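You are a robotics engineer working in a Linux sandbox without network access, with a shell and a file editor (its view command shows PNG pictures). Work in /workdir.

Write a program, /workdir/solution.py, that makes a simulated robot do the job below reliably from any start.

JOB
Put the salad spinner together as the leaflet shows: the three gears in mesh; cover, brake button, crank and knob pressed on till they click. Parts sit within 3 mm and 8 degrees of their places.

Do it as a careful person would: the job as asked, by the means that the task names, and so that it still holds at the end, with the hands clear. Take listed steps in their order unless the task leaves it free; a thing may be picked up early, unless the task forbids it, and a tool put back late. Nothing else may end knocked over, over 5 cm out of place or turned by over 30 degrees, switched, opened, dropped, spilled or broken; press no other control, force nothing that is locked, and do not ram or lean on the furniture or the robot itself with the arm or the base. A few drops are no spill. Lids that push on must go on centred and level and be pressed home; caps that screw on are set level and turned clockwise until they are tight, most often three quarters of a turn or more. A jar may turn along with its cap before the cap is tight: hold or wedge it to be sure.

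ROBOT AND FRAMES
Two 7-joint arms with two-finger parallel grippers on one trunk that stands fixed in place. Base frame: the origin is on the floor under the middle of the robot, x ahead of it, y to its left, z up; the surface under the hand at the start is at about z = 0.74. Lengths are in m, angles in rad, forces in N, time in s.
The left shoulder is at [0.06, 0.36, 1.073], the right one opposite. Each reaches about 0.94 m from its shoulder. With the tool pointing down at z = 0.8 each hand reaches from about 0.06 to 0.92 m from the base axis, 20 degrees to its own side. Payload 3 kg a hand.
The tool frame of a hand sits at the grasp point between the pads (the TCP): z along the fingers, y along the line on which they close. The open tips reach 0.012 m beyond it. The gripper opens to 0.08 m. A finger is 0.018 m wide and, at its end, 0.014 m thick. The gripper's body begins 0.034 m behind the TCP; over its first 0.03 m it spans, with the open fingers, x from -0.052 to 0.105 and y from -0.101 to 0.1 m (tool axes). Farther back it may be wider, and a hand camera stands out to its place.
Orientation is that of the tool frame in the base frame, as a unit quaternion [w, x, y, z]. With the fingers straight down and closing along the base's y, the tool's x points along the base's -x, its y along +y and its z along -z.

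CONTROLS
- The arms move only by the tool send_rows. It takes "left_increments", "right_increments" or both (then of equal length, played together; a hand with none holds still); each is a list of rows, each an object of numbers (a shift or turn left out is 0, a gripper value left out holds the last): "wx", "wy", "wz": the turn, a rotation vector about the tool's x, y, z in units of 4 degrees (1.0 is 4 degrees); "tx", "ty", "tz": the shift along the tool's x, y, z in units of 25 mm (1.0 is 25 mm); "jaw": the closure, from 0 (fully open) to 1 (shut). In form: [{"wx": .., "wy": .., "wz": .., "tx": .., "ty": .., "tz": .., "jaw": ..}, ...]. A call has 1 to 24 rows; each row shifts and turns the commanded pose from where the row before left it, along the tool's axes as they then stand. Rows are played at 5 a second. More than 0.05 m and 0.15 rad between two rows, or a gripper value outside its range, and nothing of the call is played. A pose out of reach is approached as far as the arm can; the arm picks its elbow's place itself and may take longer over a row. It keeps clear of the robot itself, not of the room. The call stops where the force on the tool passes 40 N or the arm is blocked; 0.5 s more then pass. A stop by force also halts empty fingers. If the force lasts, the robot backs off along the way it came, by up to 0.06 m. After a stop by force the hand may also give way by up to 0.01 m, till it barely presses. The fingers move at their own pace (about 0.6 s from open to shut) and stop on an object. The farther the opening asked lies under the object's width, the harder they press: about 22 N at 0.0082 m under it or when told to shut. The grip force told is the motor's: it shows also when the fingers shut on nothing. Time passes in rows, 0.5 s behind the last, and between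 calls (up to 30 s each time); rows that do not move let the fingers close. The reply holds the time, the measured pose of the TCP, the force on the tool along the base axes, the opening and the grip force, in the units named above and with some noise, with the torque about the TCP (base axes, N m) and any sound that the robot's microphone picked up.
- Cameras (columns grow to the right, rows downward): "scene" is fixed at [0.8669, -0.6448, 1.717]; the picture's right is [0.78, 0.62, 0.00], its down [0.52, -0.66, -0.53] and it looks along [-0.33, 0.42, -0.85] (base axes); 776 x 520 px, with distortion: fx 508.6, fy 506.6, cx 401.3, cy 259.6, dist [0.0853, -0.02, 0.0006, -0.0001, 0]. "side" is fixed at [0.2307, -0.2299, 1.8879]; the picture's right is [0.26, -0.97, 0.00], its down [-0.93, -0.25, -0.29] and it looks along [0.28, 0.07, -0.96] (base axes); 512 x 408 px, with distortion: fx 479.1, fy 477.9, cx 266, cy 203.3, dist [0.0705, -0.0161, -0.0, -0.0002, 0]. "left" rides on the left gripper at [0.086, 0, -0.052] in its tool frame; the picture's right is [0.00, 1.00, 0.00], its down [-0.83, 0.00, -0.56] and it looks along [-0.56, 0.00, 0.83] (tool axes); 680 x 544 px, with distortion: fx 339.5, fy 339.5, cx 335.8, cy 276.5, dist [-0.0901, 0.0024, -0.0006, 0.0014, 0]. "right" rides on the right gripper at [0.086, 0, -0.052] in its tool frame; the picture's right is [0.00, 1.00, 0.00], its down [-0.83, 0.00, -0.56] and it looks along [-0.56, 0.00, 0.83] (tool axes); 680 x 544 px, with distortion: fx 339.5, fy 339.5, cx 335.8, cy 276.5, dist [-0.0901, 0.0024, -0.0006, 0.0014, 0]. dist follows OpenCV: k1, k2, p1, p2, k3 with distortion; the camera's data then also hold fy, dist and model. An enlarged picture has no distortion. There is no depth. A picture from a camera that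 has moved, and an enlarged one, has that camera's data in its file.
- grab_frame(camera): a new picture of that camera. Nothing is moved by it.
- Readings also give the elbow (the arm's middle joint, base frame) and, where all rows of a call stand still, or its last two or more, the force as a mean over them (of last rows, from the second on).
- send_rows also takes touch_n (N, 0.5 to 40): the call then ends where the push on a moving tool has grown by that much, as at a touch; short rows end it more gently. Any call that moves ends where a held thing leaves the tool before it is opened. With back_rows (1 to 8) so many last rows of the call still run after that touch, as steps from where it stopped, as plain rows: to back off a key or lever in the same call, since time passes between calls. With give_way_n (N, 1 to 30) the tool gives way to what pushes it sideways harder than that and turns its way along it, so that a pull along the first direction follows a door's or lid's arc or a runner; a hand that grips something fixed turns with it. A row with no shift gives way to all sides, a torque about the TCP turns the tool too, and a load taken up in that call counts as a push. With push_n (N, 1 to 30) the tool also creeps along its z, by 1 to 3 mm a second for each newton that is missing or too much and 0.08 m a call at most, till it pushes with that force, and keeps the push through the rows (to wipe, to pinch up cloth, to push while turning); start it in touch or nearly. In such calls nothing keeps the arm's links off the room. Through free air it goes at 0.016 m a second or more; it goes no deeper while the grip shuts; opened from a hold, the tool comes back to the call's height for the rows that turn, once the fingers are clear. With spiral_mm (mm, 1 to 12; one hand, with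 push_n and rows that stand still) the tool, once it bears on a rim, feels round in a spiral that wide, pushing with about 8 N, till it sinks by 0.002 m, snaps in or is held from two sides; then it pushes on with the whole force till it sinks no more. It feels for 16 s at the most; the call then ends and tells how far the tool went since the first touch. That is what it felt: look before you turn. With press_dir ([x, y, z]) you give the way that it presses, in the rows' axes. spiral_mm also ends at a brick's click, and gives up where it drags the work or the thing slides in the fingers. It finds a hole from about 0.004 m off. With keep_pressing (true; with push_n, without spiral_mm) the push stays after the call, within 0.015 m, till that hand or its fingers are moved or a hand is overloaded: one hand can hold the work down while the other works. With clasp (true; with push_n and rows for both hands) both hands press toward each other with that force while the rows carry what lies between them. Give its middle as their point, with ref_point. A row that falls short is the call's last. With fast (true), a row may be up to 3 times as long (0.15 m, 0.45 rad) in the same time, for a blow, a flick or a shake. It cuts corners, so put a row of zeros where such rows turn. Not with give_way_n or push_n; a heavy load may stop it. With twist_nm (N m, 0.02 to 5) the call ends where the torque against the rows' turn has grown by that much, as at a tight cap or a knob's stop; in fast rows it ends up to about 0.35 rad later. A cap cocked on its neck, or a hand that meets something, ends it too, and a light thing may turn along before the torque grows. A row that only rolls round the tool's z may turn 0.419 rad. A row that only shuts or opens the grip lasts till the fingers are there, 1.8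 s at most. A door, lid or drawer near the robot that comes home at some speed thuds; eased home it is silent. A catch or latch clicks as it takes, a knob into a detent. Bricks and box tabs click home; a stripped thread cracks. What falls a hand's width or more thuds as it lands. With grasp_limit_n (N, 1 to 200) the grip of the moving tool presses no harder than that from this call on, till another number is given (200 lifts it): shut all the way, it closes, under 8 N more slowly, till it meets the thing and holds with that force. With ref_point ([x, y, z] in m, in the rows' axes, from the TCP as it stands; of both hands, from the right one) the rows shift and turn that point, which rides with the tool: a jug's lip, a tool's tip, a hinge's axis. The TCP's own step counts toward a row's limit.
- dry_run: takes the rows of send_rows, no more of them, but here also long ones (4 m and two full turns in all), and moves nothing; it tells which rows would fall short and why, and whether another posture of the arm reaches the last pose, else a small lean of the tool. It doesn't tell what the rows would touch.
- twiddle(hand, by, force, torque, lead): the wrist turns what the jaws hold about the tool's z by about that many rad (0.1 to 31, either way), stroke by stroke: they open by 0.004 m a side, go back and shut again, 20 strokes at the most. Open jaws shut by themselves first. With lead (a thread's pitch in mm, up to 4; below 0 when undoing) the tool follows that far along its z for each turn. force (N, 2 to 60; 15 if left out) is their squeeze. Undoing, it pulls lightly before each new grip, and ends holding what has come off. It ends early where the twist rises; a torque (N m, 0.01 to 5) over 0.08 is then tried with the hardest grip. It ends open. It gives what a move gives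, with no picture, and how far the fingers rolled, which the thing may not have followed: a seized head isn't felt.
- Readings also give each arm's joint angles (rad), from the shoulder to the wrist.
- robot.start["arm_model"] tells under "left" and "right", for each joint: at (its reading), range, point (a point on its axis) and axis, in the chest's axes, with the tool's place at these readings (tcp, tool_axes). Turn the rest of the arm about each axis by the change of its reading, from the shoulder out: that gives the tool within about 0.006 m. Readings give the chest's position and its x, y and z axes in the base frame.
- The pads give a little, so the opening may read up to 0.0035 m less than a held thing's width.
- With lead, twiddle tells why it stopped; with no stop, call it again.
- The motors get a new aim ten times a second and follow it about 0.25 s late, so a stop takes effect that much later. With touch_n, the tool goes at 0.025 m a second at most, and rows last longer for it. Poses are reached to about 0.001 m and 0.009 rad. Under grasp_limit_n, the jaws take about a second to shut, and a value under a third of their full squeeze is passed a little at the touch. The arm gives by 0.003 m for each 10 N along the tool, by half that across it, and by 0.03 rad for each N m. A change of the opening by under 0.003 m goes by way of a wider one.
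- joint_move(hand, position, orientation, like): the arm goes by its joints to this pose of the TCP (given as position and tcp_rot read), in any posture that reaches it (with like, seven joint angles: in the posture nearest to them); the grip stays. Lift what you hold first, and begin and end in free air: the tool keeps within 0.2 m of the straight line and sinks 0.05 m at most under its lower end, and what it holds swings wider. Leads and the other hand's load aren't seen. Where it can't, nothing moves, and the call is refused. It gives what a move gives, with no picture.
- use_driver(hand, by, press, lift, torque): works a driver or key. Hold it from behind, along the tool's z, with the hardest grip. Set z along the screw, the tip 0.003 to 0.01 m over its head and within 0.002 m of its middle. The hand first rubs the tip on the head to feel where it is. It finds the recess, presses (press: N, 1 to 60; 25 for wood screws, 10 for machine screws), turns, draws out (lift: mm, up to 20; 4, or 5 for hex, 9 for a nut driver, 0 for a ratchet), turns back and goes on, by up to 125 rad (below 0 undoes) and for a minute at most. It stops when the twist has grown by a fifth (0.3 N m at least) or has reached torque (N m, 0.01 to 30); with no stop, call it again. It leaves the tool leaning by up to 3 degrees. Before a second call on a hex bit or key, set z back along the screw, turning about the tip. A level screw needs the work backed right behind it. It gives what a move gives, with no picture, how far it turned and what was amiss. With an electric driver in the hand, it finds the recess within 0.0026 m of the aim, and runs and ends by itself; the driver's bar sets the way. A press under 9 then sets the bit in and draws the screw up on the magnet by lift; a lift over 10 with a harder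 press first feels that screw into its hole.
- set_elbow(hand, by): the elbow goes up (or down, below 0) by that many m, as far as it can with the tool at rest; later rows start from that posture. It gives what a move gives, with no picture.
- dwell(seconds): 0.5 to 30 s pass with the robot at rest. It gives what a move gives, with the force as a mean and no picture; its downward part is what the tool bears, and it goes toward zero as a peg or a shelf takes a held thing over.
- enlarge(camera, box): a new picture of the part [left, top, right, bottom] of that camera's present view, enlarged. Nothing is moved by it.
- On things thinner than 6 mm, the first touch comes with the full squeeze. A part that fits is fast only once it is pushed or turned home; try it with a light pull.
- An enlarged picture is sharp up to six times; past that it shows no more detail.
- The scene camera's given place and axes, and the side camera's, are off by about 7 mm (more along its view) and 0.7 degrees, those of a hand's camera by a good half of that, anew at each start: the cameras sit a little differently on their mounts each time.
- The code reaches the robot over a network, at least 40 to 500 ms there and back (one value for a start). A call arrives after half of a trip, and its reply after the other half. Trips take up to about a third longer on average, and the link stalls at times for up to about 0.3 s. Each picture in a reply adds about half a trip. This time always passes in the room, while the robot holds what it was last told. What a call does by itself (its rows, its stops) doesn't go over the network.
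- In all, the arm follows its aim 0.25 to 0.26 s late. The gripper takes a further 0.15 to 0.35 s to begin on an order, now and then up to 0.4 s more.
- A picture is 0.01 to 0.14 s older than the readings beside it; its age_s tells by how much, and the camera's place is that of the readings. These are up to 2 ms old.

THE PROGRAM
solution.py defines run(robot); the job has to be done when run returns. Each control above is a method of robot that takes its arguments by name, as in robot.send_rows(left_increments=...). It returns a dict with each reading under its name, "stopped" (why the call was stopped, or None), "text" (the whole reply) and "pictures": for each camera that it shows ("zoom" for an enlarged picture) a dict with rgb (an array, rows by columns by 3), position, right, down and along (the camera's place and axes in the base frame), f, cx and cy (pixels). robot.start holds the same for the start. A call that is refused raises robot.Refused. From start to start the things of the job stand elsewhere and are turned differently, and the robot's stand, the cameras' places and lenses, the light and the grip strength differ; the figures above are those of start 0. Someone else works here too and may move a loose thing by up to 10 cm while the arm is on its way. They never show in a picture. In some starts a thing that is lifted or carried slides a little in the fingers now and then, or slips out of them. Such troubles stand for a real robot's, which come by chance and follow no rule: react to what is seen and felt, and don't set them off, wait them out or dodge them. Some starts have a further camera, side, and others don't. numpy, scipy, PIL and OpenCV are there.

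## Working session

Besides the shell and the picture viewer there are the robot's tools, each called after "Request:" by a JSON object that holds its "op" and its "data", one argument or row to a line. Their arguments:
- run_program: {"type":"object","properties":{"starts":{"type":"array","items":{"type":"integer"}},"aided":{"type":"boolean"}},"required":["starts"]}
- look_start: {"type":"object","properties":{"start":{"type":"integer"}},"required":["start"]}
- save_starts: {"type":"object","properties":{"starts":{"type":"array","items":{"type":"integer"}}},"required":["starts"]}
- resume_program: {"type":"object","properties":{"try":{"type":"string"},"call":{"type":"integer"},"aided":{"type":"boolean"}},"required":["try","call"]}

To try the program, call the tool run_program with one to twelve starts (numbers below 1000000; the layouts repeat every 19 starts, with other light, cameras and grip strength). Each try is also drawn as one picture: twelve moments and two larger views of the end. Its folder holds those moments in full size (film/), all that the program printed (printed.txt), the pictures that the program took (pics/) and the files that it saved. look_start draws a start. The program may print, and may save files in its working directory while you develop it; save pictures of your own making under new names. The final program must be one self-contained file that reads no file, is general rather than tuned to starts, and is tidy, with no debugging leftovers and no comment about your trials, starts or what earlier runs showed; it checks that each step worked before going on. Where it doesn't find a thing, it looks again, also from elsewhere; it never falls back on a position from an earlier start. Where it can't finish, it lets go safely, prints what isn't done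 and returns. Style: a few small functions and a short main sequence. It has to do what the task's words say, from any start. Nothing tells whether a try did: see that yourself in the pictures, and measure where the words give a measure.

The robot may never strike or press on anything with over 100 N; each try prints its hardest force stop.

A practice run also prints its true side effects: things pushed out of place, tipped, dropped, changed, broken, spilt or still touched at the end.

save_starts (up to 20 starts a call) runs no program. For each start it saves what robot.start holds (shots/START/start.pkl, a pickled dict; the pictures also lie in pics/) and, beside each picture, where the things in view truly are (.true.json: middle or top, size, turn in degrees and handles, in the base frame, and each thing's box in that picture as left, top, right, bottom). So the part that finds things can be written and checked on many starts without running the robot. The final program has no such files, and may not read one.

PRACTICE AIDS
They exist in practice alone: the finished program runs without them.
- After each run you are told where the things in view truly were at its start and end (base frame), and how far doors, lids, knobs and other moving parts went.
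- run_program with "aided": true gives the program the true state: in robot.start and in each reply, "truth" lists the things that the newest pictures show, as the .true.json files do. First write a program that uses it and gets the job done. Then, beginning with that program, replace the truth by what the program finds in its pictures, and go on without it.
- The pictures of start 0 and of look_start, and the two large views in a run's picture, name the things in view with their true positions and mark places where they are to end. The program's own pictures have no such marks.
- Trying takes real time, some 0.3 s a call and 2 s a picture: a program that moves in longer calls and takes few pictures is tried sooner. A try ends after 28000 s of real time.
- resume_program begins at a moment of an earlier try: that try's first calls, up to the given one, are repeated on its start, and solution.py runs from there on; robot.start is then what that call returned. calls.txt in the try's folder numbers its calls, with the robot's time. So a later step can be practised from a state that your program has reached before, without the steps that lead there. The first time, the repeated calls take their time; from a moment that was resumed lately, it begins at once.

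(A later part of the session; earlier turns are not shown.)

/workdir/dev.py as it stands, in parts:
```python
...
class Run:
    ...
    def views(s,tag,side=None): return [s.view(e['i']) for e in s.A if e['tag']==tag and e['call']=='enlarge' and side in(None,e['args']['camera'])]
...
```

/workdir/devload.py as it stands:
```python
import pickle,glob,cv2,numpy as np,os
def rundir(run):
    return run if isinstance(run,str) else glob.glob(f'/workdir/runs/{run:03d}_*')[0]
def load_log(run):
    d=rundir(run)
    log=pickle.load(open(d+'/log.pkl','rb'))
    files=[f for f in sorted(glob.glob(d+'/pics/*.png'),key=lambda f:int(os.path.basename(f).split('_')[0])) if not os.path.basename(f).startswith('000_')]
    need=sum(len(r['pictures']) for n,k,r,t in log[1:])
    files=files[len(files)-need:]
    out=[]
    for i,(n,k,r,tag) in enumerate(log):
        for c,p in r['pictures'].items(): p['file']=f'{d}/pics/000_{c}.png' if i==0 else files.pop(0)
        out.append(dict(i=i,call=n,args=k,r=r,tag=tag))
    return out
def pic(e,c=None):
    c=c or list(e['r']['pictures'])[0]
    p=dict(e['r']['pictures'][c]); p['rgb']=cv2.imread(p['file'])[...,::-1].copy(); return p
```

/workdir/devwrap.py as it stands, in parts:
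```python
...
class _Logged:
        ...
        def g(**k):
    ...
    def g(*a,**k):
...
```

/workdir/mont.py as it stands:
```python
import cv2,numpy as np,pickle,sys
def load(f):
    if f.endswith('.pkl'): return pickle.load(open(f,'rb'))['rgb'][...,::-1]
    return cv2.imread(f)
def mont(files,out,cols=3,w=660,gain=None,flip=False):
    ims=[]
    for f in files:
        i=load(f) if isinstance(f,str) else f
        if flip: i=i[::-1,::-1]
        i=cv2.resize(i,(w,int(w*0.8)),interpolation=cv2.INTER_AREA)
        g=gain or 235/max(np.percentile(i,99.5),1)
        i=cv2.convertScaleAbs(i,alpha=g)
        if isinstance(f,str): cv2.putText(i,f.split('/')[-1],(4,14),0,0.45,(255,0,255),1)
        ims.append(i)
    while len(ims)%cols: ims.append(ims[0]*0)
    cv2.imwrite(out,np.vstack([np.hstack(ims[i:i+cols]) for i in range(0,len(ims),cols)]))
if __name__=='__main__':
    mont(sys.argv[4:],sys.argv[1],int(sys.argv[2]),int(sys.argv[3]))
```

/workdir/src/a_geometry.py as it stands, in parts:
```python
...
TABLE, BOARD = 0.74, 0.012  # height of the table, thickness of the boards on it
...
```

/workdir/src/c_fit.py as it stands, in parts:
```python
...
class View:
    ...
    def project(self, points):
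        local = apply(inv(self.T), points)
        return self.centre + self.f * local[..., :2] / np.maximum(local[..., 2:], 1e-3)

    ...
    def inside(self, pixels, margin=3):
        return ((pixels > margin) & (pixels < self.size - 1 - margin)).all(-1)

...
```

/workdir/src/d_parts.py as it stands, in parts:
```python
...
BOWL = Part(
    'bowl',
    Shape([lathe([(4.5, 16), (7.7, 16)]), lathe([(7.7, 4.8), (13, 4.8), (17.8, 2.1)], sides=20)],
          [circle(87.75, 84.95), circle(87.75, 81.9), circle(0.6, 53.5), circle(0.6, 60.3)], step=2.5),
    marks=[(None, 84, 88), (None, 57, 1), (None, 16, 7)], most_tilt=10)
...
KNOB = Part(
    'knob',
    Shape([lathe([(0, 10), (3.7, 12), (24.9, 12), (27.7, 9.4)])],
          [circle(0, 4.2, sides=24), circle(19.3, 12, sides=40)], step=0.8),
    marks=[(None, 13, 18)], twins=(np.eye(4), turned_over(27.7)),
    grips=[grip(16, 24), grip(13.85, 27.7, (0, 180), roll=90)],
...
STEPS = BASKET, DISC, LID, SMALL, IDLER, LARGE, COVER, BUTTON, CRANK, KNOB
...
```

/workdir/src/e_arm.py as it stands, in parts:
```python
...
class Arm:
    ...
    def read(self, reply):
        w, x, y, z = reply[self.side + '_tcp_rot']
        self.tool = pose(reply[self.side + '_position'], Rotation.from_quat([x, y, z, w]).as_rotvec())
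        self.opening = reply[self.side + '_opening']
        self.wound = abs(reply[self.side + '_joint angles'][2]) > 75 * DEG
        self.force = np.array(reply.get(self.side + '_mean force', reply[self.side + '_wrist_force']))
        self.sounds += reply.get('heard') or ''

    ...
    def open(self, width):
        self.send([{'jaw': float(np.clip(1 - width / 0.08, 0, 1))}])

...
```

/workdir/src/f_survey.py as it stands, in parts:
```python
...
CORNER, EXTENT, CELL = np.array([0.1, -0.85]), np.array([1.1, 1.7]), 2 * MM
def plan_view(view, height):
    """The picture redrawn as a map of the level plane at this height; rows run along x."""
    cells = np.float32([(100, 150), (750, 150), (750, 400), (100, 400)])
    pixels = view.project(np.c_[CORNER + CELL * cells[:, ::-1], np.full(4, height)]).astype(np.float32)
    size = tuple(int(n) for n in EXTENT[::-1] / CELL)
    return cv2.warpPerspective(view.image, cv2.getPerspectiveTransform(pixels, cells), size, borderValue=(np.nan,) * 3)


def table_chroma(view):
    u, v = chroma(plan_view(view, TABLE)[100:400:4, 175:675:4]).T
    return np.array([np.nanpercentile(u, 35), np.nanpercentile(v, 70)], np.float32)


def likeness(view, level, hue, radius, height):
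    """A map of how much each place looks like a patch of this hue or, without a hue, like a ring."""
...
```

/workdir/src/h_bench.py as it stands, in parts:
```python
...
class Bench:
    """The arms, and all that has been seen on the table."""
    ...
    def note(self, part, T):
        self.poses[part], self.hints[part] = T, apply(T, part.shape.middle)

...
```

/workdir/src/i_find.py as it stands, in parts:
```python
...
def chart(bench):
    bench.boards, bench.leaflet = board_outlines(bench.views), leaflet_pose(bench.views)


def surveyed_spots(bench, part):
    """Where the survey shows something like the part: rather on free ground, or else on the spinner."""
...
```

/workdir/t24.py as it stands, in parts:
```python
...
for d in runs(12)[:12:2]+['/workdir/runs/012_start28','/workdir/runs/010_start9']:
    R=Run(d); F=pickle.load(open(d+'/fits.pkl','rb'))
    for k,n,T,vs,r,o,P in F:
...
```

Request:
{"op": "run_program", "data": {
  "starts": [38,39,40,41,44,46,47,48,49,50,52,56],
  "aided": true
}}

```text
start 38: the program ran to its end; ended at 1069 s after 392 calls; force stops 0; side effects: none; picture: runs/014_start38/film.png
truly, at the start (base frame, m): spinner bowl middle [0.596, -0.099, 0.784], turned -89.0 degrees; spinner basket middle [0.656, 0.299, 0.786], turned -14.0 degrees; drive disc middle [0.667, 0.091, 0.775], turned -180.0 degrees; spinner lid middle [0.632, -0.306, 0.768], turned -176.0 degrees; small gear middle [0.417, 0.33, 0.744], turned -113.0 degrees; idler gear middle [0.452, 0.071, 0.754], turned -156.0 degrees; large gear middle [0.519, 0.118, 0.772], turned 176.0 degrees; gear cover middle [0.666, -0.553, 0.769], turned -113.0 degrees; brake button middle [0.542, -0.526, 0.763], turned 44.0 degrees; spinner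 crank middle [0.441, -0.102, 0.753], turned -63.0 degrees; spinner knob middle [0.557, -0.448, 0.766], turned 38.0 degrees; prep board middle [0.59, 0.179, 0.746], turned -91.0 degrees; prep board middle [0.587, -0.37, 0.746], turned -91.0 degrees; spinner leaflet middle [0.873, -0.022, 0.873], turned -93.0 degrees
truly, at the end (base frame, m): spinner bowl middle [0.596, -0.099, 0.784], turned -89.0 degrees; spinner basket middle [0.596, -0.099, 0.782], turned -1.0 degrees; drive disc middle [0.6, -0.126, 0.818], turned -179.0 degrees; spinner lid middle [0.633, -0.253, 0.805], turned -103.0 degrees; small gear middle [0.417, 0.33, 0.744], turned -113.0 degrees; idler gear middle [0.452, 0.071, 0.754], turned -156.0 degrees; large gear middle [0.519, 0.118, 0.772], turned 176.0 degrees; gear cover middle [0.666, -0.553, 0.769], turned -113.0 degrees; brake button middle [0.542, -0.526, 0.763], turned 44.0 degrees; spinner crank middle [0.441, -0.102, 0.753], turned -63.0 degrees; spinner knob middle [0.557, -0.448, 0.766], turned 38.0 degrees
basket: it slipped out of the fingers (forced)
disc: it slipped out of the fingers (forced)
lid: it slipped out of the fingers (forced)
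Stopped because the lid is nowhere to be seen. Not fitted: lid, small gear, idler gear, large gear, cover, brake button, crank, knob.

start 39: the program ran to its end; ended at 1147 s after 604 calls; force stops 0; side effects: none; picture: runs/014_start39/film.png
truly, at the start (base frame, m): spinner bowl middle [0.589, 0.005, 0.784], turned -90.0 degrees; spinner basket middle [0.641, 0.426, 0.786], turned 77.0 degrees; drive disc middle [0.634, 0.191, 0.775], turned -90.0 degrees; spinner lid middle [0.626, -0.193, 0.768], turned -90.0 degrees; small gear middle [0.427, 0.372, 0.744], turned -28.0 degrees; idler gear middle [0.453, 0.454, 0.752], turned 22.0 degrees; large gear middle [0.437, 0.075, 0.76], turned 38.0 degrees; gear cover middle [0.714, -0.405, 0.769], turned -55.0 degrees; brake button middle [0.458, -0.309, 0.763], turned -102.0 degrees; spinner crank middle [0.404, -0.112, 0.753], turned -74.0 degrees; spinner knob middle [0.411, -0.237, 0.752], turned -99.0 degrees; prep board middle [0.584, 0.281, 0.746], turned -90.0 degrees; prep board middle [0.584, -0.271, 0.746], turned -90.0 degrees
truly, at the end (base frame, m): spinner bowl middle [0.59, 0.005, 0.784], turned -91.0 degrees; spinner basket middle [0.59, 0.006, 0.782], turned 61.0 degrees; drive disc middle [0.589, 0.006, 0.829], turned -61.0 degrees; spinner lid middle [0.589, 0.005, 0.838], turned -61.0 degrees; small gear middle [0.589, 0.005, 0.847], turned -61.0 degrees; idler gear middle [0.613, 0.001, 0.847], turned 59.0 degrees; large gear middle [0.611, -0.034, 0.862], turned 30.0 degrees; gear cover middle [0.603, -0.019, 0.851], turned -62.0 degrees; brake button middle [0.563, 0.053, 0.843], turned -101.0 degrees; spinner crank middle [0.601, -0.019, 0.884],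 turned 120.0 degrees; spinner knob middle [0.592, -0.002, 0.892], turned -175.0 degrees
basket: it slipped out of the fingers (forced)
disc: it is no longer where it was seen
large gear: it slipped out of the fingers (forced)
The salad spinner is put together.

start 40: the program ran to its end; ended at 1507 s after 753 calls; force stops 0; side effects: none; picture: runs/014_start40/film.png
truly, at the start (base frame, m): spinner bowl middle [0.486, -0.094, 0.784], turned -94.0 degrees; spinner basket middle [0.58, 0.351, 0.786], turned -46.0 degrees; drive disc middle [0.533, 0.132, 0.775], turned 28.0 degrees; spinner lid middle [0.526, -0.293, 0.768], turned -90.0 degrees; small gear middle [0.328, 0.104, 0.744], turned 49.0 degrees; idler gear middle [0.302, 0.26, 0.745], turned 75.0 degrees; large gear middle [0.388, 0.368, 0.767], turned 64.0 degrees; gear cover middle [0.631, -0.479, 0.768], turned 179.0 degrees; brake button middle [0.616, -0.172, 0.751], turned 111.0 degrees; spinner crank middle [0.295, -0.204, 0.753], turned -43.0 degrees; spinner knob middle [0.391, -0.313, 0.766], turned -125.0 degrees; spinner leaflet middle [0.783, -0.134, 0.873], turned -78.0 degrees; prep board middle [0.48, 0.187, 0.746], turned -87.0 degrees; prep board middle [0.484, -0.371, 0.746], turned -90.0 degrees
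truly, at the end (base frame, m): spinner bowl middle [0.487, -0.095, 0.784], turned -93.0 degrees; spinner basket middle [0.487, -0.095, 0.782], turned -58.0 degrees; drive disc middle [0.487, -0.095, 0.829], turned 2.0 degrees; spinner lid middle [0.487, -0.095, 0.838], turned -90.0 degrees; small gear middle [0.487, -0.095, 0.847], turned 99.0 degrees; idler gear middle [0.506, -0.111, 0.847], turned 47.0 degrees; large gear middle [0.487, -0.14, 0.863], turned 83.0 degrees; gear cover middle [0.487, -0.123, 0.851], turned -90.0 degrees; brake button middle [0.487, -0.041, 0.843], turned 110.0 degrees; spinner crank middle [0.488, -0.122, 0.884], turned 89.0 degrees; spinner knob middle [0.488, -0.102, 0.892], turned -122.0 degrees
basket: it slipped out of the fingers (forced)
lid: it slipped out of the fingers
small gear: it slipped out of the fingers (forced)
idler gear: it slipped out of the fingers (forced)
cover: it slipped out of the fingers (forced)
knob: it slipped out of the fingers (forced)
The salad spinner is put together.

start 41: the program ran to its end; ended at 897 s after 482 calls; force stops 0; side effects: none; picture: runs/014_start41/film.png
truly, at the start (base frame, m): spinner bowl middle [0.546, -0.044, 0.784], turned -89.0 degrees; spinner basket middle [0.584, 0.362, 0.786], turned -132.0 degrees; drive disc middle [0.584, 0.141, 0.775], turned -90.0 degrees; spinner lid middle [0.575, -0.237, 0.768], turned -90.0 degrees; small gear middle [0.412, 0.449, 0.744], turned -47.0 degrees; idler gear middle [0.385, 0.397, 0.745], turned 89.0 degrees; large gear middle [0.451, 0.133, 0.772], turned -144.0 degrees; gear cover middle [0.645, -0.428, 0.771], turned 104.0 degrees; brake button middle [0.696, -0.287, 0.751], turned -25.0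 degrees; spinner crank middle [0.363, -0.033, 0.753], turned 19.0 degrees; spinner knob middle [0.518, -0.522, 0.754], turned -57.0 degrees; prep board middle [0.534, 0.231, 0.746], turned -90.0 degrees; prep board middle [0.533, -0.316, 0.746], turned -90.0 degrees; spinner leaflet middle [0.828, -0.062, 0.873], turned -89.0 degrees
truly, at the end (base frame, m): spinner bowl middle [0.546, -0.043, 0.784], turned -90.0 degrees; spinner basket middle [0.546, -0.043, 0.782], turned -119.0 degrees; drive disc middle [0.546, -0.043, 0.829], turned -122.0 degrees; spinner lid middle [0.546, -0.043, 0.838], turned -122.0 degrees; small gear middle [0.546, -0.043, 0.847], turned -126.0 degrees; idler gear middle [0.554, -0.066, 0.847], turned 32.0 degrees; large gear middle [0.523, -0.081, 0.863], turned -126.0 degrees; gear cover middle [0.532, -0.067, 0.851], turned -121.0 degrees; brake button middle [0.575, 0.003, 0.843], turned -27.0 degrees; spinner crank middle [0.534, -0.067, 0.884], turned 55.0 degrees; spinner knob middle [0.545, -0.051, 0.892], turned -65.0 degrees
disc: it slipped out of the fingers (forced)
The salad spinner is put together.

start 44: the program ran to its end; ended at 939 s after 452 calls; force stops 0; side effects: none; picture: runs/014_start44/film.png
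truly, at the start (base frame, m): spinner bowl middle [0.631, -0.043, 0.784], turned -90.0 degrees; spinner basket middle [0.682, 0.319, 0.786], turned -90.0 degrees; drive disc middle [0.684, 0.141, 0.775], turned -90.0 degrees; spinner lid middle [0.679, -0.245, 0.768], turned -91.0 degrees; small gear middle [0.757, 0.466, 0.744], turned 58.0 degrees; idler gear middle [0.493, -0.024, 0.745], turned -154.0 degrees; large gear middle [0.504, 0.255, 0.772], turned -28.0 degrees; gear cover middle [0.639, -0.482, 0.771], turned -120.0 degrees; brake button middle [0.738, -0.377, 0.763], turned -39.0 degrees; spinner crank middle [0.448, -0.258, 0.753], turned 107.0 degrees; spinner knob middle [0.556, -0.169, 0.766], turned -89.0 degrees; prep board middle [0.634, 0.231, 0.746], turned -90.0 degrees; prep board middle [0.635, -0.322, 0.746], turned -91.0 degrees; spinner leaflet middle [0.931, -0.073, 0.873], turned -98.0 degrees
truly, at the end (base frame, m): spinner bowl middle [0.631, -0.043, 0.784], turned -90.0 degrees; spinner basket middle [0.631, -0.043, 0.782], turned -90.0 degrees; drive disc middle [0.637, -0.068, 0.82], turned -98.0 degrees; spinner lid middle [0.661, -0.186, 0.806], turned -93.0 degrees; small gear middle [0.757, 0.466, 0.744], turned 58.0 degrees; idler gear middle [0.493, -0.024, 0.745], turned -154.0 degrees; large gear middle [0.504, 0.255, 0.772], turned -28.0 degrees; gear cover middle [0.639, -0.482, 0.771], turned -120.0 degrees; brake button middle [0.738, -0.377, 0.763], turned -39.0 degrees; spinner crank middle [0.448, -0.258, 0.753], turned 107.0 degrees; spinner knob middle [0.556, -0.169, 0.766], turned -89.0 degrees; spinner leaflet middle [0.931, -0.073, 0.873], turned -98.0 degrees; prep board middle [0.635, -0.322,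 0.746], turned -91.0 degrees
basket: it slipped out of the fingers (forced)
disc: it is no longer where it was seen
lid: it slipped out of the fingers (forced)
lid: the way was blocked
lid: there is no place to look from
lid: there is no place to look from
lid: there is no place to look from
lid: there is no place to look from
lid: there is no place to look from
lid: there is no place to look from
lid: there is no place to look from
lid: there is no place to look from
lid: there is no place to look from
lid: there is no place to look from
lid: there is no place to look from
Stopped because the lid would not go into its place. Not fitted: lid, small gear, idler gear, large gear, cover, brake button, crank, knob.

start 46: the program ran to its end; ended at 1609 s after 764 calls; force stops 0; side effects: none; picture: runs/014_start46/film.png
truly, at the start (base frame, m): spinner bowl middle [0.68, -0.045, 0.784], turned -90.0 degrees; spinner basket middle [0.777, 0.325, 0.786], turned 88.0 degrees; drive disc middle [0.747, 0.14, 0.775], turned -170.0 degrees; spinner lid middle [0.726, -0.243, 0.768], turned -90.0 degrees; small gear middle [0.561, 0.265, 0.756], turned 70.0 degrees; idler gear middle [0.547, -0.098, 0.745], turned 97.0 degrees; large gear middle [0.568, 0.41, 0.769], turned 168.0 degrees; gear cover middle [0.812, -0.475, 0.768], turned 102.0 degrees; brake button middle [0.501, -0.271, 0.751], turned -88.0 degrees; spinner crank middle [0.54, -0.263, 0.753], turned -82.0 degrees; spinner knob middle [0.66, -0.395, 0.766], turned 127.0 degrees; prep board middle [0.684, 0.231, 0.746], turned -90.0 degrees; prep board middle [0.684, -0.321, 0.746], turned -90.0 degrees
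truly, at the end (base frame, m): spinner bowl middle [0.68, -0.046, 0.784], turned -90.0 degrees; spinner basket middle [0.68, -0.046, 0.782], turned 67.0 degrees; drive disc middle [0.68, -0.045, 0.829], turned -176.0 degrees; spinner lid middle [0.68, -0.045, 0.838], turned -88.0 degrees; small gear middle [0.68, -0.045, 0.847], turned 91.0 degrees; idler gear middle [0.7, -0.059, 0.847], turned 154.0 degrees; large gear middle [0.682, -0.09, 0.863], turned -180.0 degrees; gear cover middle [0.681, -0.073, 0.851], turned -88.0 degrees; brake button middle [0.678, 0.009, 0.843], turned -57.0 degrees; spinner crank middle [0.682, -0.072, 0.884], turned 91.0 degrees; spinner knob middle [0.681, -0.052, 0.892], turned 129.0 degrees
basket: it is no longer where it was seen
basket: it slipped out of the fingers (forced)
disc: it is no longer where it was seen
lid: it slipped out of the fingers (forced)
cover: it slipped out of the fingers (forced)
The salad spinner is put together.

start 47: the program ran to its end; ended at 1383 s after 727 calls; force stops 0; side effects: none; picture: runs/014_start47/film.png
truly, at the start (base frame, m): spinner bowl middle [0.72, -0.15, 0.784], turned 2.0 degrees; spinner basket middle [0.828, 0.236, 0.784], turned -151.0 degrees; drive disc middle [0.763, 0.049, 0.775], turned 90.0 degrees; spinner lid middle [0.726, -0.343, 0.768], turned -90.0 degrees; small gear middle [0.671, 0.267, 0.756], turned 176.0 degrees; idler gear middle [0.511, 0.136, 0.745], turned -60.0 degrees; large gear middle [0.527, 0.004, 0.766], turned -89.0 degrees; gear cover middle [0.768, -0.615, 0.767], turned -78.0 degrees; brake button middle [0.633, -0.623, 0.751], turned -26.0 degrees; spinner crank middle [0.515, -0.336, 0.753], turned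 161.0 degrees; spinner knob middle [0.506, -0.253, 0.754], turned 125.0 degrees; prep board middle [0.684, -0.421, 0.746], turned -90.0 degrees; prep board middle [0.684, 0.131, 0.746], turned -90.0 degrees
truly, at the end (base frame, m): spinner bowl middle [0.72, -0.15, 0.784], turned 2.0 degrees; spinner basket middle [0.72, -0.15, 0.782], turned 179.0 degrees; drive disc middle [0.72, -0.15, 0.829], turned 118.0 degrees; spinner lid middle [0.719, -0.15, 0.838], turned -61.0 degrees; small gear middle [0.72, -0.15, 0.847], turned 121.0 degrees; idler gear middle [0.743, -0.154, 0.847], turned -93.0 degrees; large gear middle [0.742, -0.189, 0.863], turned -59.0 degrees; gear cover middle [0.733, -0.174, 0.851], turned -61.0 degrees; brake button middle [0.693, -0.103, 0.843], turned 90.0 degrees; spinner crank middle [0.732, -0.173, 0.884], turned 121.0 degrees; spinner knob middle [0.723, -0.157, 0.892], turned 125.0 degrees
idler gear: it slipped out of the fingers (forced)
large gear: it slipped out of the fingers (forced)
cover: it slipped out of the fingers (forced)
brake button: it slipped out of the fingers (forced)
crank: it slipped out of the fingers (forced)
The salad spinner is put together.

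start 48: the program ran to its end; ended at 1501 s after 825 calls; force stops 0; side effects: none; picture: runs/014_start48/film.png
truly, at the start (base frame, m): spinner bowl middle [0.641, 0.002, 0.784], turned -93.0 degrees; spinner basket middle [0.722, 0.464, 0.784], turned -90.0 degrees; drive disc middle [0.623, 0.189, 0.775], turned 88.0 degrees; spinner lid middle [0.679, -0.254, 0.768], turned -89.0 degrees; small gear middle [0.497, 0.123, 0.752], turned -70.0 degrees; idler gear middle [0.447, 0.242, 0.745], turned 144.0 degrees; large gear middle [0.478, 0.378, 0.766], turned -170.0 degrees; gear cover middle [0.678, -0.473, 0.766], turned -10.0 degrees; brake button middle [0.459, -0.046, 0.751], turned 92.0 degrees; spinner crank middle [0.514, -0.471, 0.753], turned 86.0 degrees; spinner knob middle [0.468, -0.37, 0.752], turned -89.0 degrees; prep board middle [0.634, -0.271, 0.746], turned -90.0 degrees; prep board middle [0.634, 0.281, 0.746], turned -90.0 degrees; spinner leaflet middle [0.924, -0.043, 0.873], turned -100.0 degrees
truly, at the end (base frame, m): spinner bowl middle [0.642, 0.002, 0.784], turned -92.0 degrees; spinner basket middle [0.642, 0.002, 0.782], turned -88.0 degrees; drive disc middle [0.642, 0.002, 0.829], turned 90.0 degrees; spinner lid middle [0.642, 0.002, 0.838], turned -89.0 degrees; small gear middle [0.642, 0.002, 0.847], turned -93.0 degrees; idler gear middle [0.661, -0.013, 0.847], turned 154.0 degrees; large gear middle [0.643, -0.043, 0.863], turned 178.0 degrees; gear cover middle [0.643, -0.026, 0.851], turned -89.0 degrees; brake button middle [0.641, 0.056, 0.843], turned 26.0 degrees; spinner crank middle [0.643, -0.025, 0.884], turned 88.0 degrees; spinner knob middle [0.644, -0.005, 0.892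], turned -77.0 degrees
small gear: it slipped out of the fingers (forced)
large gear: it slipped out of the fingers (forced)
brake button: it slipped out of the fingers (forced)
knob: it slipped out of the fingers (forced)
The salad spinner is put together.

start 49: the program ran to its end; ended at 1321 s after 710 calls; force stops 0; side effects: none; picture: runs/014_start49/film.png
truly, at the start (base frame, m): spinner bowl middle [0.689, -0.045, 0.784], turned -90.0 degrees; spinner basket middle [0.809, 0.36, 0.786], turned 42.0 degrees; drive disc middle [0.728, 0.141, 0.775], turned 11.0 degrees; spinner lid middle [0.726, -0.243, 0.768], turned -90.0 degrees; small gear middle [0.583, 0.279, 0.756], turned 54.0 degrees; idler gear middle [0.547, 0.139, 0.751], turned -108.0 degrees; large gear middle [0.596, 0.434, 0.76], turned -28.0 degrees; gear cover middle [0.702, -0.431, 0.771], turned -81.0 degrees; brake button middle [0.472, -0.192, 0.75], turned 80.0 degrees; spinner crank middle [0.534, -0.271, 0.76], turned 166.0 degrees; spinner knob middle [0.53, -0.47, 0.754], turned -118.0 degrees; prep board middle [0.695, 0.236, 0.746], turned -93.0 degrees; prep board middle [0.684, -0.321, 0.746], turned -90.0 degrees
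truly, at the end (base frame, m): spinner bowl middle [0.69, -0.046, 0.784], turned -91.0 degrees; spinner basket middle [0.69, -0.046, 0.782], turned 30.0 degrees; drive disc middle [0.69, -0.046, 0.829], turned 31.0 degrees; spinner lid middle [0.69, -0.045, 0.838], turned -59.0 degrees; small gear middle [0.69, -0.046, 0.847], turned 121.0 degrees; idler gear middle [0.714, -0.049, 0.847], turned -151.0 degrees; large gear middle [0.713, -0.084, 0.863], turned -60.0 degrees; gear cover middle [0.704, -0.07, 0.851], turned -60.0 degrees; brake button middle [0.663, 0.001, 0.843], turned -70.0 degrees; spinner crank middle [0.704, -0.068, 0.884], turned 120.0 degrees; spinner knob middle [0.694, -0.052, 0.892], turned -112.0 degrees
large gear: it slipped out of the fingers (forced)
cover: it is no longer where it was seen
cover: it slipped out of the fingers (forced)
brake button: it slipped out of the fingers (forced)
The salad spinner is put together.

start 50: the program ran to its end; ended at 799 s after 455 calls; force stops 0; side effects: none; picture: runs/014_start50/film.png
truly, at the start (base frame, m): spinner bowl middle [0.486, -0.033, 0.784], turned -85.0 degrees; spinner basket middle [0.422, 0.481, 0.78], turned 31.0 degrees; drive disc middle [0.505, 0.249, 0.775], turned -104.0 degrees; spinner lid middle [0.521, -0.244, 0.768], turned -89.0 degrees; small gear middle [0.696, 0.267, 0.744], turned -86.0 degrees; idler gear middle [0.294, 0.182, 0.745], turned 50.0 degrees; large gear middle [0.334, -0.074, 0.76], turned 67.0 degrees; gear cover middle [0.558, -0.464, 0.771], turned -134.0 degrees; brake button middle [0.365, -0.306, 0.763], turned 36.0 degrees; spinner crank middle [0.302, -0.195, 0.753], turned -146.0 degrees; spinner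 knob middle [0.362, -0.476, 0.766], turned -90.0 degrees; prep board middle [0.472, 0.263, 0.746], turned -92.0 degrees; prep board middle [0.48, -0.322, 0.746], turned -89.0 degrees; spinner leaflet middle [0.763, -0.004, 0.873], turned -98.0 degrees
truly, at the end (base frame, m): spinner bowl middle [0.486, -0.033, 0.784], turned -85.0 degrees; spinner basket middle [0.486, -0.033, 0.782], turned 32.0 degrees; drive disc middle [0.486, -0.033, 0.829], turned -89.0 degrees; spinner lid middle [0.486, -0.032, 0.838], turned -86.0 degrees; small gear middle [0.486, -0.032, 0.847], turned -91.0 degrees; idler gear middle [0.507, -0.047, 0.847], turned 38.0 degrees; large gear middle [0.49, -0.077, 0.863], turned 90.0 degrees; gear cover middle [0.488, -0.06, 0.851], turned -86.0 degrees; brake button middle [0.482, 0.022, 0.843], turned 42.0 degrees; spinner crank middle [0.49, -0.059, 0.884], turned 90.0 degrees; spinner knob middle [0.489, -0.039, 0.892], turned -84.0 degrees
The salad spinner is put together.

start 52: the program ran to its end; ended at 935 s after 479 calls; force stops 0; side effects: none; picture: runs/014_start52/film.png
truly, at the start (base frame, m): spinner bowl middle [0.526, -0.143, 0.784], turned -89.0 degrees; spinner basket middle [0.618, 0.289, 0.786], turned 177.0 degrees; drive disc middle [0.584, 0.041, 0.775], turned -90.0 degrees; spinner lid middle [0.531, -0.344, 0.768], turned -172.0 degrees; small gear middle [0.348, -0.002, 0.744], turned 171.0 degrees; idler gear middle [0.408, -0.015, 0.757], turned -50.0 degrees; large gear middle [0.364, 0.174, 0.76], turned -89.0 degrees; gear cover middle [0.686, -0.516, 0.768], turned -18.0 degrees; brake button middle [0.676, -0.175, 0.751], turned 156.0 degrees; spinner crank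 middle [0.376, -0.322, 0.759], turned 172.0 degrees; spinner knob middle [0.386, -0.564, 0.754], turned -108.0 degrees; prep board middle [0.534, -0.421, 0.746], turned -90.0 degrees; prep board middle [0.534, 0.131, 0.746], turned -90.0 degrees
truly, at the end (base frame, m): spinner bowl middle [0.526, -0.143, 0.784], turned -89.0 degrees; spinner basket middle [0.527, -0.143, 0.782], turned 178.0 degrees; drive disc middle [0.527, -0.143, 0.829], turned -61.0 degrees; spinner lid middle [0.527, -0.143, 0.838], turned -61.0 degrees; small gear middle [0.527, -0.143, 0.847], turned 119.0 degrees; idler gear middle [0.551, -0.148, 0.847], turned -2.0 degrees; large gear middle [0.548, -0.183, 0.863], turned -58.0 degrees; gear cover middle [0.54, -0.168, 0.851], turned -61.0 degrees; brake button middle [0.501, -0.096, 0.843], turned -85.0 degrees; spinner crank middle [0.539, -0.167, 0.884], turned 122.0 degrees; spinner knob middle [0.529, -0.151, 0.892], turned -101.0 degrees; prep board middle [0.534, -0.421, 0.746], turned -90.0 degrees
crank: it slipped out of the fingers (forced)
The salad spinner is put together.

start 56: the program ran to its end; ended at 367 s after 183 calls; force stops 0; side effects: none; picture: runs/014_start56/film.png
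truly, at the start (base frame, m): spinner bowl middle [0.535, -0.091, 0.784], turned -94.0 degrees; spinner basket middle [0.601, 0.35, 0.786], turned 151.0 degrees; drive disc middle [0.576, 0.095, 0.775], turned -91.0 degrees; spinner lid middle [0.576, -0.293, 0.768], turned -90.0 degrees; small gear middle [0.465, 0.278, 0.756], turned -125.0 degrees; idler gear middle [0.368, -0.081, 0.745], turned 109.0 degrees; large gear middle [0.344, -0.155, 0.76], turned 130.0 degrees; gear cover middle [0.678, -0.472, 0.769], turned 73.0 degrees; brake button middle [0.371, -0.462, 0.751], turned 152.0 degrees; spinner crank middle [0.529, -0.565, 0.753], turned 162.0 degrees; spinner knob middle [0.39, -0.351, 0.754], turned -78.0 degrees; prep board middle [0.534, -0.371, 0.746], turned -90.0 degrees; prep board middle [0.528, 0.186, 0.746], turned -91.0 degrees
truly, at the end (base frame, m): spinner bowl middle [0.535, -0.091, 0.784], turned -94.0 degrees; spinner basket middle [0.601, 0.35, 0.786], turned 151.0 degrees; drive disc middle [0.576, 0.095, 0.775], turned -91.0 degrees; spinner lid middle [0.576, -0.293, 0.768], turned -90.0 degrees; small gear middle [0.465, 0.278, 0.756], turned -125.0 degrees; idler gear middle [0.368, -0.081, 0.745], turned 109.0 degrees; large gear middle [0.344, -0.155, 0.76], turned 130.0 degrees; gear cover middle [0.678, -0.472, 0.769], turned 73.0 degrees; brake button middle [0.371, -0.462, 0.751], turned 152.0 degrees; spinner crank middle [0.529, -0.565, 0.753], turned 162.0 degrees; spinner knob middle [0.39, -0.351, 0.754], turned -78.0 degrees; spinner leaflet middle [0.803, -0.1, 0.873], turned -93.0 degrees; prep board middle [0.534, -0.371, 0.746], turned -90.0 degrees
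Stopped because the way was blocked. Not fitted: basket, disc, lid, small gear, idler gear, large gear, cover, brake button, crank, knob.
```

```bash
cd /workdir && tail -22 runs/014_start56/trace.txt | sed -E 's/ +/ /g' | cut -c1-200; cat t25.py; grep -h VERDICT runs/014_*/trace.txt | cut -c1-220
```

```text
 195 #102 search cover r [ 675. -472.5 749.7] yaw 72.9 tilt 10.3 q 0.58 1s | err [ 0.4 -0.6 -0.6] true tilt 11 yaw 73
 204 #108 search crank r [ 544.6 -570.4 740.1] yaw 161.4 tilt 0.4 q 0.76 2s | err [-0.4 0.1 0.1] true tilt 0 yaw 162
 219 #115 search knob l [643.6 27.5 752. ] yaw 124.3 tilt 168.5 q 0.21 8s | err [256.1 377.3 -15.5] true tilt 0 yaw -78
 241 #122 search knob r [363.5 -94.8 744.8] yaw 0.3 tilt 94.3 q 0.20 8s | err [-21.2 269. -10.3] true tilt 0 yaw -78
 262 #129 search knob r [ 909.1 -203.5 741. ] yaw -10.2 tilt 92.1 q 0.14 8s | err [520.5 133.8 -13.5] true tilt 0 yaw -78
 297 #143 survey done
 309 #150 search knob l [652.9 25.3 737.4] yaw 152.1 tilt 44.8 q 0.20 7s | err [253.2 377.5 -6.8] true tilt 0 yaw -78
 329 #157 search knob r [ 883.8 -172.2 724.8] yaw -105.8 tilt 5.8 q 0.23 6s | err [493. 177.6 -15.4] true tilt 0 yaw -78
 363 #170 !! find knob the way was blocked
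 363 #171 dry: right hand would fall short: row 1, 2, 3, 4, 5, 6 (row 1: joint 4 at its end (1 is at the shoulder); short by 0.052 m and 0.07 rad; another posture of
 363 #172 dry: right hand would fall short: row 1, 2, 3, 4, 5, 6 (row 1: joint 4 at its end (1 is at the shoulder); short by 0.05 m and 0.14 rad; another posture of 
 363 #173 dry: right hand would fall short: row 1, 2, 3, 4, 5, 6 (row 1: joint 4 at its end (1 is at the shoulder); short by 0.053 m and 0.035 rad; another posture o
 363 #174 dry: right hand would fall short: row 1, 2, 3, 4, 5, 6 (row 1: joint 4 at its end (1 is at the shoulder); short by 0.055 m and 0.035 rad; another posture o
 363 #175 dry: right hand would fall short: row 1, 2, 3, 4, 5, 6 (row 1: joint 4 at its end (1 is at the shoulder); short by 0.056 m and 0.087 rad; another posture o
 363 #176 dry: right hand would fall short: row 1, 2, 3, 4, 5, 6 (row 1: joint 4 at its end (1 is at the shoulder); short by 0.049 m and 0.192 rad; another posture o
 363 #177 dry: right hand would fall short: row 1, 2, 3, 4, 5, 6 (row 1: joint 4 at its end (1 is at the shoulder); short by 0.057 m and 0.14 rad; another posture of
 363 #178 dry: right hand would fall short: row 1, 2, 3, 4, 5, 6 (row 1: joint 4 at its end (1 is at the shoulder); short by 0.049 m and 0.244 rad; another posture o
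 363 #179 dry: right hand would fall short: row 1, 2, 3, 4, 5, 6 (row 1: joint 4 at its end (1 is at the shoulder); short by 0.058 m and 0.192 rad; another posture o
 363 #180 dry: right hand would fall short: row 1, 2, 3, 4, 5, 6 (row 1: joint 4 at its end (1 is at the shoulder); short by 0.049 m and 0.297 rad; another posture o
 364 #181 !! find bowl the way was blocked
 367 #183 VERDICT bas 445.9/0 dis 262.6/0 lid 217.5/0 sma 582.1/0 idl 323.2/0 lar 297.9/0 cov 182.6/11 bra 303.7/0 cra 462.3/0 kno 240.8/0 sounds ['', '']
 367 #183 END real 513
exec(open('dev.py').read())
import re
for d in runs(int(sys.argv[1])):
    L=pickle.load(open(d+'/log.pkl','rb'))
    for line in open(d+'/trace.txt'):
        if 'way was blocked' in line and ('!! drop' in line or '!! find' in line or '!! transfer' in line or '!! inspect' in line):
            i=int(re.search(r'#(\d+)',line).group(1)); 
            j=max(k for k in range(i+1) if L[k][0]=='send_rows' and ('fall' in L[k][2]['text'] or 'short' in L[k][2]['text'] or L[k][2]['stopped'] or k<i-8))
            n,k,r,t=L[j]; s='left' if 'left_increments' in k else 'right'
            txt=[x for x in r['text'].split('\n') if not re.match(r'(left_|right_|chest|clock)',x)]
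            print(d[-7:],i,j,t,s[0],np.array(r[s+'_position']),np.array(r[s+'_joint angles']),' '.join(txt)[:170].replace('the force on the tool changed by as much as was asked','F'))
 1069 #392  VERDICT bas 0.0/0 dis 29.3/62 lid 161.6/29 sma 625.7/0 idl 400.2/48 lar 432.4/0 cov 279.8/9 bra 344.8/0 cra 225.8/0 kno 346.2/0 sounds ['', '']
 1147 #604  VERDICT bas 1.0/0 dis 1.1/0 lid 1.2/0 sma 0.0/0 idl 0.7/0 lar 1.4/3 cov 0.7/0 bra 0.8/0 cra 1.5/3 kno 1.4/3 sounds ['snap', 'snapsnapsnap']
 1507 #753  VERDICT bas 0.0/0 dis 0.3/0 lid 0.7/0 sma 0.0/0 idl 0.2/0 lar 1.1/3 cov 0.0/0 bra 0.1/0 cra 1.6/3 kno 1.6/3 sounds ['', 'snapsnapsnapsnap']
  897 #482  VERDICT bas 0.0/0 dis 0.3/0 lid 0.7/0 sma 0.0/0 idl 0.5/0 lar 1.8/3 cov 0.9/0 bra 0.4/0 cra 1.6/3 kno 1.3/3 sounds ['', 'snapsnapsnapsnap']
  939 #452  VERDICT bas 0.0/0 dis 27.1/60 lid 149.4/31 sma 662.8/0 idl 267.5/0 lar 514.2/0 cov 273.1/0 bra 260.4/0 cra 533.3/0 kno 133.9/0 sounds ['', '']
 1608 #764  VERDICT bas 0.0/0 dis 1.1/0 lid 1.2/0 sma 0.0/0 idl 1.2/0 lar 1.1/3 cov 0.1/0 bra 0.1/0 cra 1.4/3 kno 1.7/3 sounds ['', 'snapsnapsnapsnap']
 1383 #727  VERDICT bas 0.0/0 dis 0.3/0 lid 1.2/0 sma 1.0/0 idl 0.7/0 lar 1.5/3 cov 0.7/0 bra 0.3/0 cra 2.1/3 kno 1.5/3 sounds ['', 'thudsnapsnapsnapsnap']
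 1501 #825  VERDICT bas 0.0/0 dis 0.3/0 lid 0.7/0 sma 0.0/0 idl 0.6/0 lar 1.1/3 cov 0.5/0 bra 0.1/0 cra 1.5/3 kno 1.6/3 sounds ['', 'snapsnapsnapsnap']
 1321 #710  VERDICT bas 0.0/0 dis 0.3/0 lid 1.2/0 sma 1.0/0 idl 0.6/0 lar 0.9/3 cov 1.1/0 bra 0.9/0 cra 1.7/3 kno 1.4/3 sounds ['', 'snapsnapsnapsnap']
  799 #455  VERDICT bas 0.0/0 dis 0.3/0 lid 1.2/0 sma 0.0/0 idl 1.0/0 lar 1.3/3 cov 0.1/0 bra 0.3/0 cra 1.4/3 kno 1.8/3 sounds ['', 'snapsnapsnapsnap']
  935 #479  VERDICT bas 1.0/0 dis 0.3/0 lid 1.2/0 sma 0.0/0 idl 0.6/0 lar 1.4/3 cov 0.8/0 bra 0.3/0 cra 1.9/3 kno 1.2/3 sounds ['', 'snapsnapsnapsnap']
  367 #183  VERDICT bas 445.9/0 dis 262.6/0 lid 217.5/0 sma 582.1/0 idl 323.2/0 lar 297.9/0 cov 182.6/11 bra 303.7/0 cra 462.3/0 kno 240.8/0 sounds ['', '']
```

```bash
cd /workdir && cat > t33.py <<'E'
exec(open('dev.py').read())
import re
# t33.py RUN START from to : calls
L=pickle.load(open(f'runs/{int(sys.argv[1]):03d}_start{sys.argv[2]}/log.pkl','rb'))
for j in range(int(sys.argv[3]),int(sys.argv[4])+1):
    n,k,r,t=L[j]
    if n in('enlarge','dry_run'): continue
    s='left' if 'left_increments' in k or k.get('hand')=='left' else 'right'
    txt=[x for x in r['text'].split('\n') if not re.match(r'(left_|right_|chest|clock)',x)]
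    print(j,n[:5],t,s[0],len(k.get(s+'_increments',[])),np.array(r[s+'_position']),np.array(r[s+'_joint angles']),' '.join(txt)[:int(sys.argv[5]) if len(sys.argv)>5 else 150].replace('the force on the tool changed by as much as was asked','F'))
E
python3 t33.py 14 56 130 183; cat > t34.py <<'E'
exec(open('dev.py').read())
R=Run('runs/014_start56'); vs=R.views('survey')[:6]
for k,a in R.arms.items(): a.grey=np.median([table_chroma(v) for v in vs if v.arm is a],axis=0)
c=np.array(R.truth['spinner knob']['centre']); i,j=np.int32((c[:2]-CORNER)/CELL); ims=[]
for v in R.views('survey'):
    m=likeness(v,TABLE,None,13,18); print(v.i,v.arm.side,v.inside(v.project(c)),'%.2f'%m[i-3:i+4,j-3:j+4].max())
    if v.inside(v.project(c)):
        p=plan_view(v,TABLE+.018)[i-40:i+40,j-40:j+40]; ims.append(cv2.resize(np.nan_to_num(np.exp(p)-20).clip(0,255).astype(np.uint8)[...,::-1],None,fx=3,fy=3))
cv2.imwrite('v/a.png',np.hstack(ims))
E
python3 t34.py
```

```text
130 send_ survey r 16 [ 0.5  -0.72  1.05] [-1.19  0.09  0.52  2.02 -0.06  1.04 -0.64] right joints allow a turn about the tool's z of: [2.618, -2.967]
131 send_ survey l 17 [0.45 0.2  1.1 ] [ 0.49 -0.23 -0.13  2.22  0.07  1.42  0.35] left joints allow a turn about the tool's z of: [4.014, -1.745]
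133 send_ survey l 11 [0.74 0.3  1.1 ] [ 0.28  0.56 -0.29  1.17  0.16  1.59  0.  ] left joints allow a turn about the tool's z of: [3.84, -2.269]
135 send_ survey l 11 [0.5  0.5  1.09] [ 0.17 -0.07 -0.43  2.04 -0.11  1.5  -0.22] left joints allow a turn about the tool's z of: [3.316, -2.269]
137 send_ survey l 9 [0.5  0.72 1.05] [-0.07  0.11 -0.63  2.01  0.07  1.04 -0.74] left joints allow a turn about the tool's z of: [2.793, -2.793]
138 send_ survey r 17 [ 0.44 -0.2   1.1 ] [-0.81 -0.52  1.    2.21  0.45  1.54 -0.02] right joints allow a turn about the tool's z of: [2.793, -3.84]
140 send_ survey r 11 [ 0.73 -0.3   1.1 ] [-0.51  0.72  0.94  1.19 -0.5   1.65  0.34] right joints allow a turn about the tool's z of: [1.745, -4.189]
142 send_ survey r 11 [ 0.51 -0.5   1.09] [-1.41 -0.12  1.1   2.03  0.    1.5  -0.34] right joints allow a turn about the tool's z of: [3.316, -3.316]
144 send_ find knob r 9 [ 0.5  -0.72  1.05] [-1.58  0.13  0.93  2.01 -0.12  1.05 -0.59] right joints allow a turn about the tool's z of: [2.618, -3.491]
146 send_ find knob l 21 [0.64 0.05 0.88] [ 0.58  0.61 -0.06  1.69 -0.12  0.96 -0.79] left joints allow a turn about the tool's z of: [3.142, -3.316]
149 send_ find knob l 15 [0.59 0.04 0.87] [ 0.85  0.47 -0.3   2.04  0.13  0.53  0.49] left joints allow a turn about the tool's z of: [4.887, -2.094]
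151 send_ find knob l 21 [0.5  0.72 1.05] [ 0.21  0.15 -0.93  2.    0.14  1.05 -0.79] left joints allow a turn about the tool's z of: [2.793, -3.316]
153 send_ find knob r 18 [ 0.78 -0.22  1.  ] [-0.38  0.81  0.85  1.33 -0.62  1.22  0.15] right joints allow a turn about the tool's z of: [2.094, -3.84]
156 send_ find knob r 13 [ 0.75 -0.05  0.96] [ 0.1   0.78  0.54  1.35 -0.79  1.1   1.57] right joints allow a turn about the tool's z of: [0.524, -5.236]
158 send_ survey r 21 [ 0.5  -0.72  1.05] [-1.03  0.09  0.35  2.02 -0.03  1.03 -0.67] right joints allow a turn about the tool's z of: [2.618, -2.967]
159 send_ survey l 18 [0.51 0.14 1.09] [ 0.74 -0.01 -0.25  1.98 -0.11  1.44 -0.35] left joints allow a turn about the tool's z of: [3.142, -2.269]
161 send_ survey l 11 [0.79 0.24 1.1 ] [ 0.28  0.97 -0.31  0.49  0.15  1.82 -0.76] left joints allow a turn about the tool's z of: [0.0, 0.0]
163 send_ survey l 11 [0.56 0.45 1.09] [ 0.27  0.   -0.35  2.   -0.29  1.37 -0.85] left joints allow a turn about the tool's z of: [2.793, -2.793]
165 send_ survey l 12 [0.5  0.72 1.05] [-0.07  0.1  -0.63  2.01  0.07  1.05 -0.74] left joints allow a turn about the tool's z of: [2.793, -2.793]
166 send_ survey r 18 [ 0.51 -0.15  1.09] [-0.52 -0.    1.    1.97 -0.11  1.44 -0.36] right joints allow a turn about the tool's z of: [3.316, -3.142]
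168 send_ survey r 11 [ 0.79 -0.24  1.11] [ 0.05  1.    0.52  0.46 -0.53  1.87 -0.62] right joints allow a turn about the tool's z of: [0.0, 0.0]
170 send_ survey r 11 [ 0.78 -0.26  1.1 ] [ 0.14  1.16  0.53  0.11 -0.62  2.02 -0.72] right hand out of reach, approached as far as the arm can: row 3 (row 3: joint 4 at its end (1 is at the shoulder); short by 0.016 m and 0.0 rad) righ
181 send_ survey r 17 [ 0.77 -0.26  1.11] [ 0.13  1.16  0.62  0.12 -0.71  2.03 -0.71] right hand out of reach, approached as far as the arm can: row 2 (row 2: joint 4 at its end (1 is at the shoulder); short by 0.01 m and 0.017 rad) rig
182 send_ main r 17 [ 0.77 -0.26  1.1 ] [ 0.12  1.17  0.73  0.11 -0.82  2.04 -0.71] right hand out of reach, approached as far as the arm can: row 2 (row 2: joint 4 at its end (1 is at the shoulder); short by 0.011 m and 0.017 rad) ri
183 dwell main r 0 [ 0.77 -0.26  1.11] [ 0.13  1.17  0.73  0.11 -0.82  2.04 -0.71] 
3 left False 0.00
5 left False 0.00
7 left False 0.00
10 right True 0.61
12 right False 0.00
14 right True 0.56
132 left False 0.00
134 left False 0.00
136 left False 0.00
139 right True 0.61
141 right False 0.00
143 right True 0.59
160 left True 0.72
162 left False 0.00
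164 left True 0.11
167 right True 0.30
169 right False 0.00
```

```bash
cd /workdir && cat > t35.py <<'E'
exec(open('dev.py').read())
d='runs/014_start56'; R=Run(d); vs=R.views('survey')[:6]
F=pickle.load(open(d+'/fits.pkl','rb')); f=[f for f in F if f[1]=='knob'][0]
for k,a in R.arms.items(): a.grey=np.median([table_chroma(v) for v in vs if v.arm is a],axis=0); a.mount=[m for g in F for c,s,m in g[3] if s==k][-1]
b=Bench.__new__(Bench); b.views=vs; b.stack=[BOWL]; b.poses={}; b.hints={}
for p in (BOWL,*STEPS):
    if p.name in f[6]: b.note(p,f[6][p.name])
chart(b); print(b.boards)
pk=peaks
def peaks(s,l,a):
    for x in pk(s,l,a): print('  ',CORNER+CELL*np.array(x),s[x]); yield x
print(surveyed_spots(b,KNOB)); print(R.truth['spinner knob']['centre'])
for e in R.A[108:131]: print(e['i'],e['call'],e['tag'],e['r']['text'][:60].replace('\n',' '))
E
python3 t35.py
```

```text
[array([[ 0.4 , -0.54],
       [ 0.66, -0.54],
       [ 0.66, -0.2 ],
       [ 0.4 , -0.2 ]]), array([[0.39, 0.02],
       [0.65, 0.02],
       [0.66, 0.35],
       [0.4 , 0.36]])]
   [0.64 0.03] 0.3814476430416107
   [ 1.01 -0.05] 0.3531339466571808
   [ 0.37 -0.09] 0.3501274585723877
   [0.91 0.02] 0.3481304347515106
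   [ 0.92 -0.24] 0.34693703055381775
[array([0.64, 0.03, 0.75]), array([ 1.01, -0.05,  0.75]), array([ 0.37, -0.09,  0.75]), array([0.91, 0.02, 0.77]), array([ 0.92, -0.24,  0.77])]
[0.39, -0.351, 0.754]
108 enlarge find crank 3.32 times; it has an f, cx and cy of its own
109 send_rows find knob clock: 210.1 left_position: [0.5007, 0.7204, 1.0488] left_tc
110 dry_run find knob every row is in reach
111 send_rows find knob clock: 215.0 left_position: [0.6375, 0.0462, 0.8783] left_tc
112 enlarge find knob 4.79 times; it has an f, cx and cy of its own
113 dry_run find knob every row is in reach
114 send_rows find knob clock: 218.9 left_position: [0.5887, 0.0336, 0.8704] left_tc
115 enlarge find knob 4.83 times; it has an f, cx and cy of its own
116 send_rows find knob clock: 232.2 left_position: [0.498, 0.7204, 1.0485] left_tcp
117 dry_run find knob every row is in reach
118 send_rows find knob clock: 237.0 left_position: [0.4983, 0.7201, 1.0483] left_tc
119 enlarge find knob 4.69 times; it has an f, cx and cy of its own
120 dry_run find knob every row is in reach
121 send_rows find knob clock: 240.8 left_position: [0.4982, 0.7201, 1.0484] left_tc
122 enlarge find knob 4.66 times; it has an f, cx and cy of its own
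123 send_rows find knob clock: 254.5 left_position: [0.4983, 0.7201, 1.0483] left_tc
124 dry_run find knob every row is in reach
125 send_rows find knob clock: 258.8 left_position: [0.498, 0.72, 1.0484] left_tcp_r
126 enlarge find knob 5.94 times; it has an f, cx and cy of its own
127 dry_run find knob every row is in reach
128 send_rows find knob clock: 262.0 left_position: [0.4984, 0.7199, 1.0482] left_tc
129 enlarge find knob 5.94 times; it has an f, cx and cy of its own
130 send_rows survey clock: 274.4 left_position: [0.4985, 0.7198, 1.0481] left_tc
```

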